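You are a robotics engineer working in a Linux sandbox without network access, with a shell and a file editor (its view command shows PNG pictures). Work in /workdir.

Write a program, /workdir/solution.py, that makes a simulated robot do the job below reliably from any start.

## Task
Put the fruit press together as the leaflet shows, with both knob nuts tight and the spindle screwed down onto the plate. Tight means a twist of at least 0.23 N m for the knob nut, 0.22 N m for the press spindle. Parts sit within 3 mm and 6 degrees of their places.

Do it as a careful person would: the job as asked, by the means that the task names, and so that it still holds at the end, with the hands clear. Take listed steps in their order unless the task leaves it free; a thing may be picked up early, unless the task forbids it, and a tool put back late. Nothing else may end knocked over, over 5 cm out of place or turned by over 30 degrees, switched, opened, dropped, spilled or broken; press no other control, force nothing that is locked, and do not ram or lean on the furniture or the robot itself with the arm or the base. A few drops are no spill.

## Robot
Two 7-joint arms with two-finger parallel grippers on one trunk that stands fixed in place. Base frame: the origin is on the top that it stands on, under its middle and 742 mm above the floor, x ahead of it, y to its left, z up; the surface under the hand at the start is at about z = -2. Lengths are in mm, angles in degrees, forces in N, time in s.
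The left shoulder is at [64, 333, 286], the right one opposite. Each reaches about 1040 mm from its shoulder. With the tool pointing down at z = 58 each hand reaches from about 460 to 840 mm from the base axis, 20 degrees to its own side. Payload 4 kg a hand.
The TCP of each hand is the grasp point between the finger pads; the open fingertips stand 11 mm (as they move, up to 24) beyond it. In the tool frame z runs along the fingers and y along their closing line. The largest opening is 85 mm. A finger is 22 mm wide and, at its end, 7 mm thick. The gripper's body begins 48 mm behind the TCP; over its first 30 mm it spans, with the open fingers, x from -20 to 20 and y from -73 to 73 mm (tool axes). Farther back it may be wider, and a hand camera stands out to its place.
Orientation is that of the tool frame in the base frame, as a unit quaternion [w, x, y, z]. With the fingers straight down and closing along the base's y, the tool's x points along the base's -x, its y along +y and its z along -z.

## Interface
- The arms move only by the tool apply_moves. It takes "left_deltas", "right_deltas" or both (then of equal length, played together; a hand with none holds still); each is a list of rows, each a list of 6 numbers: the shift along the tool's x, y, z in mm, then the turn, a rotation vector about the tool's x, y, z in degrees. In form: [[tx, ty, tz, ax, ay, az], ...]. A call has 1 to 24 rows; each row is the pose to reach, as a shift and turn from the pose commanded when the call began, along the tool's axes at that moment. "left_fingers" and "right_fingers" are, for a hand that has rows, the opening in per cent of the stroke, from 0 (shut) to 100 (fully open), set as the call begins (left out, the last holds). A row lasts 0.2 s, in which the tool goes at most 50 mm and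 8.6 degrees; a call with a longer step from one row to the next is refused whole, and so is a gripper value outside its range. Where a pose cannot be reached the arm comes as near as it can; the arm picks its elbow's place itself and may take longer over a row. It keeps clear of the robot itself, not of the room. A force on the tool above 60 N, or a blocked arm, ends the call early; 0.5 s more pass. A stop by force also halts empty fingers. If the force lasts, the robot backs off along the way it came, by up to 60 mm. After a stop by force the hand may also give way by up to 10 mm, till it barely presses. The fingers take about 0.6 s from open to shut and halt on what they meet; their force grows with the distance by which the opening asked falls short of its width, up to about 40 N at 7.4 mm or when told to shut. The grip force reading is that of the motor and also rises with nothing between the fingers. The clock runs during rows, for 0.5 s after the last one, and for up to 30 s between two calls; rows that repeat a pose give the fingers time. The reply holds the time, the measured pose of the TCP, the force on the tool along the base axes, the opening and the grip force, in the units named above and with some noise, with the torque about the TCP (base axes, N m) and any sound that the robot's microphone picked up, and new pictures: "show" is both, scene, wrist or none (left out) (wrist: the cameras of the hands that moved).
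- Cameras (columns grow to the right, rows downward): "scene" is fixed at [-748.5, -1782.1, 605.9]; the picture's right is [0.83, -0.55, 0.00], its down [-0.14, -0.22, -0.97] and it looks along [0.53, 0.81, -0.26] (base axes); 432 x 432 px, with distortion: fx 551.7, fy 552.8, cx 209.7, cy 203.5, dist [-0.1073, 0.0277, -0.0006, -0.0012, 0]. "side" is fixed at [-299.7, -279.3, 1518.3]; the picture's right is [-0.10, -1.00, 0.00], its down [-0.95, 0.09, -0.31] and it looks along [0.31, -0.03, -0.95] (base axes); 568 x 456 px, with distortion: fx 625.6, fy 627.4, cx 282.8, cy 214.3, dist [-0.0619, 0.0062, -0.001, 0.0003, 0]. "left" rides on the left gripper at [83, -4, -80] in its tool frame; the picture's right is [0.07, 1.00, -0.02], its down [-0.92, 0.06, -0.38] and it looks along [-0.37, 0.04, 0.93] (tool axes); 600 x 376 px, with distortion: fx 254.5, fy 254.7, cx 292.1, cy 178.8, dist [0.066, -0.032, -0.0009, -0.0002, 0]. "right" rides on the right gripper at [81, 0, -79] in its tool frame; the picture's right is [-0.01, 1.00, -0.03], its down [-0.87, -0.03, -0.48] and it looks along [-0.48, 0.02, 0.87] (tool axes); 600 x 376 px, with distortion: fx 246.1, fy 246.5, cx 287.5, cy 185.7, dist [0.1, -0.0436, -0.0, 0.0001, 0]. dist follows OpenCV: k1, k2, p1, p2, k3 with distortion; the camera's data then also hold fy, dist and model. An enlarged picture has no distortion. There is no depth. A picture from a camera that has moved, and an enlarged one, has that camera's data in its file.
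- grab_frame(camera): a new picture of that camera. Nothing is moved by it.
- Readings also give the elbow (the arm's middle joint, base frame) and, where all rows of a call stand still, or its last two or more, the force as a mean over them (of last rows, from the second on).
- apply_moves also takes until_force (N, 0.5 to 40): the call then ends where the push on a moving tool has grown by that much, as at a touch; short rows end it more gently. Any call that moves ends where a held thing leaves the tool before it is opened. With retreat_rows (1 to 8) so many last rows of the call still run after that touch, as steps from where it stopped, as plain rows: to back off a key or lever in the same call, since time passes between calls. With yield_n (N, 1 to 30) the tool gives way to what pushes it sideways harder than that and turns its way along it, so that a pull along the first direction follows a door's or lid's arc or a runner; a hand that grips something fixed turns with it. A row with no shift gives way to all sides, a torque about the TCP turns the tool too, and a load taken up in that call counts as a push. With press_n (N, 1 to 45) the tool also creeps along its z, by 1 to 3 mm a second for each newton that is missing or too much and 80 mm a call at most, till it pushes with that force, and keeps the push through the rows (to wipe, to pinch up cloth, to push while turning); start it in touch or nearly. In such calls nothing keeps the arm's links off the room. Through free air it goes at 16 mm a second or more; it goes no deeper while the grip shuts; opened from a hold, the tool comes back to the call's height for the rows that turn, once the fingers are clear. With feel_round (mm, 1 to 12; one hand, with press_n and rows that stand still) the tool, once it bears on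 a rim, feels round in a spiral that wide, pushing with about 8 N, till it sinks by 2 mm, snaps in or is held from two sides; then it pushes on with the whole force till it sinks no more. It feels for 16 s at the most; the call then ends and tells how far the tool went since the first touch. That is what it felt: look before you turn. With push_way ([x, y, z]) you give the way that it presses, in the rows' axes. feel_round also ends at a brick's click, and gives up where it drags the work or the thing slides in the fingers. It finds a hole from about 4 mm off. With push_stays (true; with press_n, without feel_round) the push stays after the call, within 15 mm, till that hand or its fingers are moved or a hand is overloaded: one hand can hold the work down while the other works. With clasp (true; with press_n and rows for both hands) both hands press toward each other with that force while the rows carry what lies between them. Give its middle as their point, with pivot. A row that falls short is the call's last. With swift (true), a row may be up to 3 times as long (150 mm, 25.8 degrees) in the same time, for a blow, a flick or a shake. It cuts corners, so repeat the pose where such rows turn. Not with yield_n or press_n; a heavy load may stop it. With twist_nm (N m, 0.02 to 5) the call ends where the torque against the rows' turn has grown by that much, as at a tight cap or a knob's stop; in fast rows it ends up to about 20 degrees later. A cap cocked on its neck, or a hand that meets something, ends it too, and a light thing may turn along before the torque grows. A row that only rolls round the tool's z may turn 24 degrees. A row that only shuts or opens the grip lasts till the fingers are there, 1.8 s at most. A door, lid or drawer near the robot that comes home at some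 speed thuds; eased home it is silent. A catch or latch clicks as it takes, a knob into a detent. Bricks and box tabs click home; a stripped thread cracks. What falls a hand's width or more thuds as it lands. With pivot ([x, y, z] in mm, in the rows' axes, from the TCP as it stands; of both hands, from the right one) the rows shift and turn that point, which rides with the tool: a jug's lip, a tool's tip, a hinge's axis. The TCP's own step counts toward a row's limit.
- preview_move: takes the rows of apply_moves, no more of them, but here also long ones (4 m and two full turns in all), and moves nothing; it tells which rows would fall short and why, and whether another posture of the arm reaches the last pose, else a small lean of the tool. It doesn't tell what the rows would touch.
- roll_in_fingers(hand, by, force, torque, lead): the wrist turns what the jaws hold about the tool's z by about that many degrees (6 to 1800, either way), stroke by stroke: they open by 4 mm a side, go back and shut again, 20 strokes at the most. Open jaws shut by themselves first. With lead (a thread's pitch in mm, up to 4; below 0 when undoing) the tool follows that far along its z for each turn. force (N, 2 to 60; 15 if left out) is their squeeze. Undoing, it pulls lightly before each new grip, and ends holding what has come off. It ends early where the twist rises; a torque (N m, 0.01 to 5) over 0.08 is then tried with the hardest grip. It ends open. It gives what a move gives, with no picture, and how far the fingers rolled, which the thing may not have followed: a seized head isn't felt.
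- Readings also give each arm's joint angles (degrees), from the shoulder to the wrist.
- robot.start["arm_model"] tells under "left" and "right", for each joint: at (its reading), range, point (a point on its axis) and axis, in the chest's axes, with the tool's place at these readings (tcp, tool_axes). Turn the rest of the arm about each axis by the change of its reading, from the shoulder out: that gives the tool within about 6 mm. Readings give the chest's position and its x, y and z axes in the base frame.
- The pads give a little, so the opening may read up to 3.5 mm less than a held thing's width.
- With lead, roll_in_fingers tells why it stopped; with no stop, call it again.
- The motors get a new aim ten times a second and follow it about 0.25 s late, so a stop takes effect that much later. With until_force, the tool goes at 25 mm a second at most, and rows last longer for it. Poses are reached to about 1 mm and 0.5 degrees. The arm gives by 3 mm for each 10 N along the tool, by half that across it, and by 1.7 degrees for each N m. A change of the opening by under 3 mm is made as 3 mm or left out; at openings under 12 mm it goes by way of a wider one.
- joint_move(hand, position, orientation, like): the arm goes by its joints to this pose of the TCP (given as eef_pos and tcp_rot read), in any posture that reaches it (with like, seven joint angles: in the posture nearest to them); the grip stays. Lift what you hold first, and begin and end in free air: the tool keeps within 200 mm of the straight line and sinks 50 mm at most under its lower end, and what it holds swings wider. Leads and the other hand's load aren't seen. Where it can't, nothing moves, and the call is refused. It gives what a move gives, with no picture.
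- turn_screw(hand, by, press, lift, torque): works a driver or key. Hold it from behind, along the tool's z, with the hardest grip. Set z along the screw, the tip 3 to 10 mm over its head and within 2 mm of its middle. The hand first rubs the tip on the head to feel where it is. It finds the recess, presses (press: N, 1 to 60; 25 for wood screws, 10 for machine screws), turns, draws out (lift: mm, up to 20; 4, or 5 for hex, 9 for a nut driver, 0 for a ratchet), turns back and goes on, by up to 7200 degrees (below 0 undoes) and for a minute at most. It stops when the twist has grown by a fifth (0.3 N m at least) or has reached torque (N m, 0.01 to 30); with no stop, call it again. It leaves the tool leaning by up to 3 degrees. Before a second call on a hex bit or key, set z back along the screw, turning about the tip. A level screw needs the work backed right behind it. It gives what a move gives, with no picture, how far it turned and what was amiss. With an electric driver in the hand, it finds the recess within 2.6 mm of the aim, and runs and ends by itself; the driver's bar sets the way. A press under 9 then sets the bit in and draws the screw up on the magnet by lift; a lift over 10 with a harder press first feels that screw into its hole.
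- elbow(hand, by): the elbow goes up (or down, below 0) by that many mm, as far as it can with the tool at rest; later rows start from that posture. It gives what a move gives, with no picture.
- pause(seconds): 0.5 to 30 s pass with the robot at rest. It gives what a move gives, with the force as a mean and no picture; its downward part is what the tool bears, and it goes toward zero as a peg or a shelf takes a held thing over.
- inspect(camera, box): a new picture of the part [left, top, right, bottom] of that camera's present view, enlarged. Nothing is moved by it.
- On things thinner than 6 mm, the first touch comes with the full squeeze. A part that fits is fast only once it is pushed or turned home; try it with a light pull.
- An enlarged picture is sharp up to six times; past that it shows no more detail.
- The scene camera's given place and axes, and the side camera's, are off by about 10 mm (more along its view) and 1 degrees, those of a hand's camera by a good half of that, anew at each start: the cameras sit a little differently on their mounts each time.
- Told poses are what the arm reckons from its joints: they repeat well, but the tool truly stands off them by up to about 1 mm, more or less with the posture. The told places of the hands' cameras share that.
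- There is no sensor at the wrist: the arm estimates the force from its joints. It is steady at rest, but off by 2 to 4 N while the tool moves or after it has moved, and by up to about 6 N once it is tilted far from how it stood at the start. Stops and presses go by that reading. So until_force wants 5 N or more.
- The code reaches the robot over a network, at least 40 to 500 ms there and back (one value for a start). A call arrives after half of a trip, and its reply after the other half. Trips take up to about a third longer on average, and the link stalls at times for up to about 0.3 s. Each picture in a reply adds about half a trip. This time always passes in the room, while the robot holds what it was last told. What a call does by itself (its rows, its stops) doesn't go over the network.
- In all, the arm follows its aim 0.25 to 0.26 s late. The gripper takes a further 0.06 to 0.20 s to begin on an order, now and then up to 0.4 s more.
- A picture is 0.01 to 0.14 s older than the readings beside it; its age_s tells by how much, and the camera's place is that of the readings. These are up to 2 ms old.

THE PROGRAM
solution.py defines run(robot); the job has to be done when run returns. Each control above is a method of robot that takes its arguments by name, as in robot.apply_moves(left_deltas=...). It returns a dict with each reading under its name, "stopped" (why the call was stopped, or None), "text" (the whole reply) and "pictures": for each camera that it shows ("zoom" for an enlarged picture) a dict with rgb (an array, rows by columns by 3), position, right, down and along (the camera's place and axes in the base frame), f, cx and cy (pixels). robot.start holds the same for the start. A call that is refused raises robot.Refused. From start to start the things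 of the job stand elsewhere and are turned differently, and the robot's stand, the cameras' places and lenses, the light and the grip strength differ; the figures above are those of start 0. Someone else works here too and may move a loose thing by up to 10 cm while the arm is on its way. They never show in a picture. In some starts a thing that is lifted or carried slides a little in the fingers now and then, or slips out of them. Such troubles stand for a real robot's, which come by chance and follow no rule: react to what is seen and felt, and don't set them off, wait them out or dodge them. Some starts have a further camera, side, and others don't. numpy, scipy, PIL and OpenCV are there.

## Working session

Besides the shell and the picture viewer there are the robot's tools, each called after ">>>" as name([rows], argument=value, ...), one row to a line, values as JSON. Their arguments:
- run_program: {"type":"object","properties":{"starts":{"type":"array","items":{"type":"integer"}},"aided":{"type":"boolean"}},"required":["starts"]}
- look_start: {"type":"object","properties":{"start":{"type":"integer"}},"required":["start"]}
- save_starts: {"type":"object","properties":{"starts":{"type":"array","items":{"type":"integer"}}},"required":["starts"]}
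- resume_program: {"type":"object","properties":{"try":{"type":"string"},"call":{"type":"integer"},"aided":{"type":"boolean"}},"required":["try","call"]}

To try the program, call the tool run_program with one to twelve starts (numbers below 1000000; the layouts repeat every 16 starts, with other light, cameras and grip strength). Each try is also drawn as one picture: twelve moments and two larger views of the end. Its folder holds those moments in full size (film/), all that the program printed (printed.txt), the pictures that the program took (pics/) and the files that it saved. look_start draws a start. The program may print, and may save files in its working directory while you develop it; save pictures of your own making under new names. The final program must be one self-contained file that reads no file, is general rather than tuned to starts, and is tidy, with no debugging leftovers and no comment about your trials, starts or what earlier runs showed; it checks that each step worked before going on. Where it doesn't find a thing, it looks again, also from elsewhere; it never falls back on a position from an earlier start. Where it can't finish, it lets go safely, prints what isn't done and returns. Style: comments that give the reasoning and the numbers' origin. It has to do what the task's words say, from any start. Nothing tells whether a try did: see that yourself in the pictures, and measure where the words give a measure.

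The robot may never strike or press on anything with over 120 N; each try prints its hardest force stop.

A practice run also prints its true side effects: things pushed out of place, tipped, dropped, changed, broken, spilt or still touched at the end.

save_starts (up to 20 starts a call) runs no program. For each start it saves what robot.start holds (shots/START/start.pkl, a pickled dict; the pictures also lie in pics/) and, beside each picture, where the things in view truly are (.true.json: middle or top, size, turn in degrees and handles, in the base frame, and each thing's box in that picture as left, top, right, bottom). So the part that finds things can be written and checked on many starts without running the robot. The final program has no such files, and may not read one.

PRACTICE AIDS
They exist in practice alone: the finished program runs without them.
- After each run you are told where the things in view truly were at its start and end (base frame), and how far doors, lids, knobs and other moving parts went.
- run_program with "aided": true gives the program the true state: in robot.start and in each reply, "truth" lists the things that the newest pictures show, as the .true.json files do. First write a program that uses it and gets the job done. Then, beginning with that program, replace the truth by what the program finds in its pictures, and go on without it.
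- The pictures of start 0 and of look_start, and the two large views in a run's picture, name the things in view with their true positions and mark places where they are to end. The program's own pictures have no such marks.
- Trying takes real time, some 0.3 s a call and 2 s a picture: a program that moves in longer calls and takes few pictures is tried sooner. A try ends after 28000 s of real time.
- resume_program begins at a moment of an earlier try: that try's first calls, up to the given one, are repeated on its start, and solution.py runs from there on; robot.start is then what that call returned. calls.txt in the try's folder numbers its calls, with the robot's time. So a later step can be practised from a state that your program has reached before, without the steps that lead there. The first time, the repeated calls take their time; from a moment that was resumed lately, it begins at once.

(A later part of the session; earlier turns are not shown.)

```bash
cd /workdir && cat src/70_arm.py src/80_bench.py
```

```text
# ------------------------------------------------------------------------------ the arms

class Arm:
    """One arm, always used with its elbow up, in the plane of shoulder and wrist."""

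    UPPER, FORE, HAND = 420.8, 314.3, 309.5  # between the joints' points in arm_model

    def __init__(self, robot, name):
        self.robot, self.name, self.side = robot, name, 1 if name == "left" else -1
        self.foot = np.array(robot.start["arm_model"][name]["point"][0]) * (1, 1, 0)
        self.shoulder = self.foot + 286 * UP
        self.mount, self.parked = Pose(), False
        self.load = self.grip = self.hold = None  # what it carries, how, and where in the tool's frame
        self.read(robot.start)
        self.aim = self.pose  # rows count from the pose last commanded
        self.first = View(robot.start["pictures"][name], self.mount, self.pose)

    def read(self, reply):
        w, x, y, z = reply[self.name + "_tcp_rot"]
        self.pose = Pose(reply[self.name + "_eef_pos"], Rotation.from_quat([x, y, z, w]).as_matrix())
        self.opening = reply[self.name + "_opening"]
        self.angles = np.array(reply[self.name + "_joint angles"])
        self.force, self.torque = np.array(reply[self.name + "_ft_force"]), np.array(reply[self.name + "_torque"])
        if self.load:
            self.load.pose = self.pose @ self.hold

    def note(self, reply, aim):
        """Takes in the reply to a move toward `aim`. Returns why it stopped early, or None."""
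        self.read(reply)
        self.aim = aim if aim and not reply["stopped"] else self.pose
        if self.load and ("left the tool" in reply["text"] or self.opening < self.grip.width - 7):
            load, self.load = self.load, None
            load.lost = True
            raise Trouble(f"the {load.name} slipped out of the fingers")
        return reply["stopped"]

    # Kinematics. The right arm is the left one's mirror image.

    def joints(self, pose):
        """The joint angles for a pose, or None where the arm is too short."""
        wrist = pose.p - self.HAND * pose.R[:, 2] - self.shoulder
        bend = (wrist @ wrist - self.UPPER ** 2 - self.FORE ** 2) / (2 * self.UPPER * self.FORE)
        if abs(bend) > 1:
            return None
        bend = np.arccos(bend)
        lift = np.arctan2(np.hypot(wrist[0], wrist[1]), wrist[2]) - np.arctan2(
            self.FORE * np.sin(bend), self.UPPER + self.FORE * np.cos(bend))
        rest = (turn(z=bearing(wrist)) @ turn(y=np.degrees(lift + bend))).T @ pose.R
        angles = np.degrees([-np.arctan2(wrist[1], wrist[0]), lift, 0, bend, np.arctan2(rest[1, 2], rest[0, 2]),
                             np.arccos(np.clip(rest[2, 2], -1, 1)), np.arctan2(-rest[2, 1], rest[2, 0])])
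        angles[::2] *= self.side
        return angles

    def links(self, angles):
        """The elbow, the wrist and the tool's pose at these joint angles."""
        swing, twist, roll, spin = angles[::2] * self.side
        upper = turn(z=-swing) @ turn(y=angles[1])
        fore = upper @ turn(z=twist) @ turn(y=angles[3])
        tool = fore @ turn(z=roll) @ turn(y=angles[5]) @ turn(z=spin + 180)
        elbow = self.shoulder + self.UPPER * upper[:, 2]
        wrist = elbow + self.FORE * fore[:, 2]
        return elbow, wrist, Pose(wrist + self.HAND * tool[:, 2], tool)

    def reaches(self, pose):
        """Whether elbow and wrist are within their ranges at a pose."""
        q = self.joints(pose)
        return q is not None and 3 < q[3] < 145 and q[5] < 117

    def strain(self, pose):
        """Grows toward the joints' ends and toward a straight elbow or wrist; infinite there."""
        q = self.joints(pose)
        if q is None:
            return np.inf
        room = np.array([150 - abs(q[0]), q[3] - 14, 144 - q[3], 115 - abs(q[4]), q[5] - 8, 115 - q[5], 168 - abs(q[6])])
        return np.inf if room.min() <= 0 else (12 / (room + 3)).sum()

    def spheres(self, pose, opening):
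        """Hand and forearm at a pose, as centres and radii."""
        elbow, wrist, _ = self.links(self.joints(pose))
        hand, forearm = np.vstack([finger_spheres(round(opening)), PALM]), np.array(beads(wrist, elbow, 50))
        return np.vstack([pose(hand[:, :3]), forearm[:, :3]]), np.r_[hand[:, 3], forearm[:, 3]]

    # Moves

    def rows(self, poses):
        """Poses as rows from the aim; their turns run on smoothly past half a turn."""
        rows, last = [], np.zeros(3)
        for pose in poses:
            step = self.aim.inverse() @ pose
            vector = turn_vector(step.R)
            last = min((vector + whole * unit(vector) for whole in (0, -360, 360)), key=lambda v: np.linalg.norm(v - last))
            rows.append(np.r_[step.p, last].tolist())
        return rows

    def way(self, goal, step=45.0, start=None):
        """A straight way in steps that keep under the rows' limits."""
        start = start or self.aim
        change = start.inverse() @ goal
        vector = turn_vector(change.R)
        rolls = np.abs(np.r_[change.p, vector[:2]]).max() < 1e-6
        count = 1 + int(max(np.linalg.norm(change.p) / step, np.linalg.norm(vector) / (23 if rolls else 8)))
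        return [start @ Pose(change.p * share, turn(*vector * share)) for share in np.arange(1, count + 1) / count]

    def follow(self, poses, opening=None, **options):
        """Plays poses as rows. Returns why the robot stopped early, or None."""
        if opening is not None:
            options[self.name + "_fingers"] = float(np.clip(100 * opening / STROKE, 0, 100))
        for first in range(0, len(poses), 24):
            part = poses[first:first + 24]
            reply = self.robot.apply_moves(**{self.name + "_deltas": self.rows(part)}, **options)
            if self.note(reply, None if "press_n" in options else part[-1]):
                return reply["stopped"]
        return None

    def roll(self, angle, step, pitch=0.0, **options):
        """Turns about the tool's own axis, following a thread of that pitch."""
        angles = np.linspace(0, angle, 1 + int(np.ceil(abs(angle) / step)))[1:]
        return self.follow([self.aim @ upright(pitch * a / 360 * UP, a) for a in angles], **options)

    def go(self, goal, step=45.0, **options):
        """A straight move through free air."""
        stopped = self.follow(self.way(goal, step) + [goal], **options)
        if not stopped and np.linalg.norm(self.pose.p - goal.p) > 2.5:
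            self.aim = self.pose  # a stop or a press has left the robot's aim off its pose
            stopped = self.follow(self.way(goal, step) + [goal], **options)
        if stopped or np.linalg.norm(self.pose.p - goal.p) > 4:
            self.aim = self.pose
            raise Trouble(f"the {self.name} hand did not arrive ({stopped or 'out of reach'})")

    def trim(self, goal, within=0.4):
        """Takes out what friction in the joints has left of the way to a goal. Tiny moves
        stick, but coming down again from a little higher repeats the same error."""
        point = self.hold.p if self.load else np.zeros(3)
        for _ in range(5):
            miss, skew = goal(point) - self.pose(point), turn_vector(goal.R @ self.pose.R.T)[2]
            if np.linalg.norm(miss[:2]) < within and abs(skew) < within:
                break
            aim = self.aim.shifted(0.7 * miss).spun(0.7 * skew)
            self.follow([aim.raised(z) for z in (5, 8, 5.3, 2.7, 0, 0)])

    def set_fingers(self, opening):
        self.follow([self.aim] * 4, opening)

    def shut(self, thing, grip):
        """The pads give, so the opening may read up to 3.5 mm under the width."""
        self.set_fingers(0)
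        if not -4.5 < self.opening - grip.width < 2.5:
            raise Trouble(f"the fingers shut to {self.opening} mm, which doesn't suit the {thing.name}")

    def swing(self, goal):
        """Moves joint by joint, which unlike rows doesn't let the elbow drift aside. Arcs of
        at most 80 degrees keep within the 200 mm from the straight line that are allowed."""
        start, end = self.angles, self.joints(goal)
        stages = [(self.links(q)[2], q) for q in np.linspace(start, end, 2 + int(abs(end[0] - start[0]) / 80))[1:-1]]
        for pose, angles in stages + [(goal, end)]:
            x, y, z, w = Rotation.from_matrix(pose.R).as_quat()
            stopped = self.note(self.robot.joint_move(hand=self.name, position=pose.p.tolist(),
                                                      orientation=[w, x, y, z], like=angles.tolist()), pose)
            if stopped:
                raise Trouble(f"the {self.name} arm was stopped ({stopped})")

    def station(self, azimuth, spin=0.0, reach=312.0, z=400.0, tilt=0.0):
        """A lookout high over the table. At 312 mm the upper arm stands upright."""
        return Pose(self.foot + reach * heading(azimuth) + z * UP, hand_axes(azimuth + spin, tilt))

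    def facing(self, point, distance, yaw, slant=0.0):
        """The pose from which the camera looks down on a point, 15 degrees off the tool's
        axis: that is near the picture's middle, yet clear of the fingers."""
        axes, eye = hand_axes(yaw, 15 + slant), self.first.tool.inverse()(self.first.eye.p)
        return Pose(point - axes @ (eye + distance * turn(y=-15)[:, 2]), axes)

    def park(self):
        """Stands up like a candle, which leaves the whole table to the other arm."""
        if not self.parked:
            self.swing(self.links(np.array([0, 0, 0, 20.0, 0, 30, 0]))[2])
            self.parked = True

    def unpark(self):
        if self.parked:
            self.swing(self.station(0))
            self.parked = False

    # Pictures

    def calibrate(self, views):
        """Finds how the camera truly sits on the hand, and corrects the views."""
        def adopt(mount):
            self.mount = mount
            for view in views + [self.first]:
                view.eye = view.told @ mount
        adopt(calibrate(views)[0])
        adopt(self.mount.shifted(-self.first.told.R.T @ self.first.tool.R @ fingertip_offset(views)))

    def look(self):
        return View(self.robot.grab_frame(camera=self.name)["pictures"][self.name], self.mount, self.pose)

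    def zoom(self, points, margin):
        """An enlarged picture of points and `margin` mm around them."""
        around = np.vstack([points + margin * heading(a) for a in range(0, 360, 45)])
        pixels = self.first.project((self.first.tool @ self.pose.inverse())(around))
        low = np.clip(pixels.min(0), 0, self.first.size - 50)
        high = np.clip(pixels.max(0), low + 50, self.first.size)
        reply = self.robot.inspect(camera=self.name, box=np.r_[low, high].tolist())
        return View(reply["pictures"]["zoom"], self.mount, self.pose)


def look_from(stations):
    """Moves arms together, each to its pose in `stations`, and returns a view from each."""
    ways = {arm: arm.way(pose) for arm, pose in stations.items()}
    count = max(map(len, ways.values())) + 2  # the picture may be older than the readings
    rows = {arm.name + "_deltas": arm.rows(way + way[-1:] * (count - len(way))) for arm, way in ways.items()}
    reply = next(iter(stations)).robot.apply_moves(show="wrist", **rows)
    for arm, pose in stations.items():
        arm.note(reply, pose)
    return {arm: View(reply["pictures"][arm.name], arm.mount, arm.pose) for arm in stations}


# ------------------------------------------------------------------------------ the bench

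class Bench:
    """What stands where, how to see it, and how to get a hand there."""

    SEEN = 0.42  # chance edges support up to a third of an outline, its own ones over half

    def __init__(self, robot):
        self.robot = robot
        self.arms = [Arm(robot, "left"), Arm(robot, "right")]
        self.things, self.spread = [], []  # all that is known; the places where the kit was laid out
        self.table, self.scale = 0.0, 1.0

    # Finding things

    def sweep(self, azimuths, spins, nod=True):
        """Views all round from one lookout for each arm. Nodding gives them other slants."""
        turning = {arm: -arm.side if arm.angles[6] > 0 else arm.side for arm in azimuths}
        for arm, azimuth in azimuths.items():
            arm.swing(arm.station(azimuth, spins[0] * turning[arm]))
        shots = []
        for spin in spins:
            for shape in ((), (380, 400, -20), (240, 370, 25), ()) if nod and spin == 0 else ((),):
                shots.append(look_from({arm: arm.station(azimuth, spin * turning[arm], *shape)
                                        for arm, azimuth in azimuths.items()}))
        return shots

    def survey(self):
        """Looks over the table, calibrates both cameras and finds the scale and the press."""
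        self.things = [Pole(Pose())]
        left, right = sorted(self.arms, key=lambda arm: arm.name)
        for arm in self.arms:
            arm.unpark()
        look_from({arm: arm.aim.raised(max(0, 330 - arm.pose.p[2])) for arm in self.arms})
        spins = (140, 70, 0, -70, -140)
        shots = self.sweep({right: 0, left: -55}, spins) + self.sweep({left: 0, right: 55}, spins)
        for arm in self.arms:
            arm.calibrate([shot[arm] for shot in shots])
        views = [view for shot in shots for view in shot.values()]
        press = Press(Chart(views, (0, -650), (750, 650)).seek(Press.pattern, -4, 0.96, range(0, 360, 3))[0][1], 0.96)
        # The arm next to the press does most of the work, and the kit lies all round it.
        self.arms.sort(key=lambda arm: np.linalg.norm(press.pose.p - arm.foot))
        main, helper = self.arms
        helper.swing(helper.station(0, -helper.side * helper.angles[6]))
        helper.park()
        views += [shot[main] for shot in self.sweep({main: 55 * main.side}, (100, 0, -100), nod=False)]
        self.chart = Chart(views, (-160, -950), (900, 950))
        self.gauge(views)
        self.press = self.find(Press)

    def gauge(self, views):
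        """The table's height and the kit's scale, from the white ring, which shows best."""
        disc = np.vstack([arc(0 * UP, 74, BRIGHT, count=80), arc(0 * UP, 41, DARK, count=50)])
        _, top, scale = max(((*self.chart.seek(disc, z, scale, [0])[0], scale) for z in np.arange(9.0, 36, 4)
                             for scale in np.arange(0.88, 1.09, 0.025)), key=lambda found: found[0])
        _, pose = self.chart.seek(Ring.pattern, top.p[2] - Ring.TOP * scale, scale, range(0, 360, 6))[0]
        near = sorted((view for view in views if view.contains(view.project(pose.p), 20)),
                      key=lambda view: np.linalg.norm(view.eye.p - pose.p))[:14]
        x, _ = settle(lambda x, view: moved(Ring.face, pose @ upright(x[:3], x[3]), scale + x[4]),
                      near, (3, 3, 3, 3, 0.02), 8, 0.6)
        self.table, self.scale = pose.p[2] + x[2], scale + x[4]

    def vacant(self, points, *without):
        """Whether points are away from the middles of all things known so far."""
        return np.all([np.linalg.norm((points - thing.pose.p)[..., :2], axis=-1) > 28
                       for thing in self.things if thing not in without], axis=0)

    def find(self, kind, where=None, lift=0.0):
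        """Adds the best match of a kind in the survey."""
        yaws = np.arange(0, 360 / kind.symmetry, 3) if kind.symmetry else [0]
        _, pose = self.chart.seek(kind.pattern, self.table + lift * self.scale, self.scale, yaws, 1, where or self.vacant)[0]
        self.things.append(kind(pose, self.scale))
        return self.things[-1]

    def find_leaflet(self):
        """It stands behind the press and faces it, and it has a size of its own."""
        def behind(points):
            p = self.press.pose.inverse()(points)
            return (np.abs(p[..., 0] - 300) < 110) & (np.abs(p[..., 1]) < 250)
        yaws = self.press.pose.yaw + np.arange(-24, 25, 2)
        _, pose, size = max(((*self.chart.seek(Leaflet.pattern, self.table, size, yaws, 1, behind)[0], size)
                             for size in (0.94, 0.98, 1.02)), key=lambda found: found[0])
        self.things.append(Leaflet(pose, size))

    def visible(self, arm, view, thing):
        """The samples of a thing's outline that neither the fingers nor other things hide."""
        eye = view.eye.p
        outline = moved(thing.outline(thing.pose.inverse()(eye) / thing.scale), thing.pose, thing.scale)
        sight, spheres = outline[:, :3] - eye, finger_spheres(round(arm.opening))
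        centres = view.tool(spheres[:, :3]) - eye
        share = np.clip(sight @ centres.T / (sight ** 2).sum(1, keepdims=True), 0, 1)
        shown = (np.linalg.norm(share[..., None] * sight[:, None] - centres, axis=-1) > spheres[:, 3]).all(1)
        along = outline[:, None, :3] - unit(sight)[:, None] * np.arange(4, 170, 4)[:, None]
        for other in self.things:
            if other is not thing and other.distance(thing.pose.p) < 200:
                hit = (other.distance(along, solid_below=False) < -0.5) & (along[..., 2] < eye[2])
                shown &= ~hit.any(1)
        return outline[shown & view.contains(view.project(outline[:, :3]), 4)]

    def measure(self, arm, thing, spread, reach, frame=None, guesses=np.zeros((1, 6)), stances=(None,)):
        """Fits a thing's outline to a close picture, or to one from each of the hand's `stances`.
        Returns its pose and the share that is seen.

        The fit starts from each of the `guesses` and has the leeway `spread`, both in mm and
        degrees along and about the axes of `frame`."""
        frame, sights, fits = frame or thing.pose, {}, [(thing.pose, 0.0)]

        def change(x):
            return frame @ Pose(x[:3], turn(*x[3:])) @ frame.inverse()
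        for stance in stances:
            if stance:
                arm.go(stance, 25)
            view = arm.zoom(np.vstack([(change(guess) @ thing.pose)(thing.rims()) for guess in guesses]), reach + 3)
            sights[view] = self.visible(arm, view, thing)
        for guess in guesses if min(map(len, sights.values())) >= 15 else ():
            x, supports = settle(lambda x, view: moved(sights[view], change(guess + x)), list(sights), spread, reach)
            shares = [weakest(view, moved(sights[view], change(guess + x)), support) for view, support in zip(sights, supports)]
            fits.append((change(guess + x) @ thing.pose, np.mean(shares)))
        return max(fits, key=lambda fit: fit[1])

    def confirm(self, arm, thing, reach=3.0, stances=(None,)):
        """Updates a standing thing's pose from a close picture; False if it isn't there."""
        spread = (reach / 2, reach / 2, 0.5, 0, 0, reach / 2 if thing.symmetry else 0)
        pose, seen = self.measure(arm, thing, spread, reach, stances=stances)
        if seen > self.SEEN:
            thing.pose = pose
        return seen > self.SEEN

    def confirm_hold(self, arm):
        """Updates where the load sits in the fingers; False if it isn't seen there.

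        One picture tells little about distance, so a small shift is put down to sliding
        downward and swinging. A larger one is believed only if it fits clearly better."""
        thing, pads = arm.load, upright(arm.pose((0, 0, fingertip(arm.opening) - 10)), arm.pose.yaw)
        pose, seen = self.measure(arm, thing, (0.25, 1, 2, thing.sag, thing.swivel, 0.5), 4, pads)
        if seen < 0.8:
            slides = np.array([(x, 0, z, 0, swing, 0) for x in (0, -4, 4) for z in (0, -5, -10) for swing in (0, -3, 3)])
            slid, better = self.measure(arm, thing, (1, 1, 2, thing.sag, Thing.swivel, 0.5), 4, pads, slides)
            if better > seen + 0.1 + 0.01 * np.linalg.norm(slid.p - pose.p):
                pose, seen = slid, better
        if seen > self.SEEN:
            arm.hold, thing.pose = arm.pose.inverse() @ pose, pose
        return seen > self.SEEN

    def pinpoint(self, thing, stance):
        """Updates a round thing's place from two opposite sides, so that what is left of the
        camera's error cancels; False if it isn't seen. stance(yaw) gives the hand's pose."""
        arm = self.arms[0]
        costs = np.array([self.effort(arm, stance(yaw), STROKE, 0, self.obstacles(arm)) for yaw in range(0, 360, 15)])
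        costs = costs[:12] + costs[12:]
        if costs.min() == np.inf:
            raise Trouble(f"the hand can't look at the {thing.name} from two sides")
        sights = {}
        for pose, sign in sorted(((stance(15 * costs.argmin() + 90 + 90 * sign), sign) for sign in (-1, 1)),
                                 key=lambda side: abs(arm.joints(side[0])[6] - arm.angles[6])):
            self.travel(arm, pose, STROKE)
            view = arm.zoom(thing.pose(thing.rims()), 10)
            sights[view] = self.visible(arm, view, thing), sign
        if min(len(outline) for outline, _ in sights.values()) < 15:
            return False

        def trace(x, view):
            outline, sign = sights[view]
            return moved(outline, Pose(x[:3] + sign * np.r_[x[3:], 0]))
        x, supports = settle(trace, list(sights), (2, 2, 2, 0.4, 0.4), 5)
        seen = np.mean([weakest(view, trace(x, view), support) for view, support in zip(sights, supports)])
        if seen > self.SEEN:
            thing.pose = thing.pose.shifted(x[:3])
        return seen > self.SEEN

    def lookouts(self, arm, point, distance=360):
        """The easiest pose from which to look down on a point, and the easiest on another side."""
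        obstacles = self.obstacles(arm)
        poses = [(self.effort(arm, pose, STROKE, 0, obstacles) + abs(slant) / 5, pose)
                 for yaw, slant in product(range(0, 360, 20), range(-45, 31, 15))
                 for pose in [arm.facing(point, distance, yaw, slant)]]
        poses = [pose for cost, pose in sorted(poses, key=lambda option: option[0]) if cost < np.inf]
        return poses[:1] + [pose for pose in poses if abs(wrap(pose.yaw - poses[0].yaw)) > 75][:1]

    def spot(self, arm, thing):
        """Searches the hand camera's present picture for a thing, and checks the best matches
        in close pictures. A holder and all that stands in it may have moved as one."""
        view = arm.look()
        middle = view.eye.p + view.eye.R[:, 2] * (self.table - view.eye.p[2]) / view.eye.R[2, 2]
        chart = Chart([view], middle - 330, middle + 330)
        groups = [([other for other in self.things if holder.distance(other.pose.p) < 0], range(-48, 49, 4))
                  for holder in self.things if isinstance(holder, (Rack, Block)) and holder.distance(thing.pose.p) < 0]
        groups.append(([thing], np.arange(0, 360 / thing.symmetry, 4) if thing.symmetry else [0]))
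        for group, yaws in groups:
            was, origin = [member.pose for member in group], Pose(group[0].pose.p).inverse()
            pattern = np.vstack([moved(member.pattern, origin @ member.pose, member.scale) for member in group])
            for score, pose in chart.seek(pattern, self.table, 1.0, yaws, 2, lambda points: self.vacant(points, *group)):
                for member, old in zip(group, was):
                    member.pose = pose @ origin @ old
                if score > 0.1 and self.confirm(arm, thing, 8):
                    return True
            for member, old in zip(group, was):
                member.pose = old
        return False

    def refind(self, arm, thing):
        """Looks for a thing from above its last place, then from above the rest of the kit."""
        searched = []
        for point in sorted([thing.pose.p, *self.spread], key=lambda p: np.linalg.norm(p - thing.pose.p)):
            if all(np.linalg.norm(point - other) > 150 for other in searched):
                for pose in self.lookouts(arm, point)[:1 if searched else 2]:
                    self.travel(arm, pose, STROKE)
                    if self.spot(arm, thing):
                        return
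                searched.append(point)
                arm = self.arms[0]
        raise Trouble(f"the {thing.name} is nowhere to be seen")

    # Keeping clear

    def obstacles(self, arm, *without):
        robot = [(Column if other is arm else ParkedArm)(Pose(other.foot)) for other in self.arms]
        return [thing for thing in self.things if thing is not arm.load and thing not in without] + robot

    def gaps(self, arm, pose, opening, obstacles):
        """How far hand, forearm and load would be from each obstacle, and last from the table."""
        centres, radii = arm.spheres(pose, opening)
        if arm.load:
            rims = (pose @ arm.hold)(arm.load.rims())
            centres, radii = np.vstack([centres, rims]), np.r_[radii, np.zeros(len(rims))]
        low = centres[:, 2] - radii
        gaps = []
        for thing in obstacles:
            near = (low < thing.pose.p[2] + thing.height + 40) & (
                np.linalg.norm((centres - thing.pose.p)[:, :2], axis=1) < radii + thing.radius + 40)
            gaps.append((thing.distance(centres[near]) - radii[near]).min() if near.any() else 40)
        return np.minimum(gaps + [low.min() - self.table], 40)

    def effort(self, arm, pose, opening, rise, obstacles):
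        """How awkward it is to come down on a pose from `rise` above; infinite if impossible."""
        strain = max(arm.strain(pose), arm.strain(pose.raised(rise)))
        if strain == np.inf:
            return strain
        gaps = self.gaps(arm, pose, opening, obstacles)
        return np.inf if gaps.min() < 1 else strain + (20 / gaps[:-1] - 0.5).sum()

    def travel(self, arm, goal, opening=None):
        """Up, across and down to a goal in free air, on the lowest way that stays clear."""
        for other in self.arms:
            if other is not arm and not other.parked:
                self.travel(other, other.station(0))
                other.park()
        arm.unpark()
        obstacles = self.obstacles(arm)

        def lifted(pose, height, pull):
            """The pose at that height, drawn toward the lookout circle till the arm can hold it."""
            home = arm.station(bearing(pose.p - arm.foot), z=pose.p[2]).p - pose.p
            for share in np.linspace(pull, 1, 20):
                higher = pose.shifted(share * home).raised(max(0, height - pose.p[2]))
                if arm.strain(higher) < max(2.5, arm.strain(pose) + 0.1):
                    break
            return higher

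        def room(poses, opening):
            if not all(map(arm.reaches, poses)):
                return -np.inf
            return min(self.gaps(arm, pose, opening, obstacles).min() for pose in poses)

        # 170 mm passes over the crate, the funnel and whatever else isn't charted. The swing
        # across is less exact than the straight legs, so it keeps 25 mm off.
        hang = arm.pose.p[2] - arm.load.pose.p[2] if arm.load else 24
        before, after = arm.opening, arm.opening if opening is None else opening
        ends, best = np.minimum([room([arm.aim], before), room([goal], after)], 20) - 1, (-np.inf,)
        for pull, extra in product((0, 0.5, 1), range(0, 181, 30)):
            first, last = (lifted(pose, self.table + 170 + hang + extra, pull) for pose in (arm.aim, goal))
            if room([first, last], before) == -np.inf:
                continue
            a, b = arm.joints(first) + arm.angles - arm.joints(arm.aim), arm.joints(last)
            across = [arm.links(q)[2] for q in np.linspace(a, b, 2 + int(np.abs((b - a) * (3, 3, 3, 3, 1, 1, 1)).max() / 6))]
            gaps = np.array([room(arm.way(first, 20), before), room(arm.way(goal, 20, last), after), room(across, before)])
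            lack = np.minimum(gaps - np.r_[ends, 25], 0).sum()
            if (gaps > np.r_[np.minimum(ends, 0), 8]).all() and lack > best[0] + 2:
                best = lack, first, last
            if best[0] > -2:
                break
        if best[0] == -np.inf:
            raise Trouble(f"the {arm.name} hand has no clear way")
        _, first, last = best
        if np.linalg.norm(first.p - arm.aim.p) > 1:
            arm.go(first, 30)
        arm.swing(last)
        arm.go(goal, 14, opening=opening)  # slow enough for a force stop to end under 120 N
```

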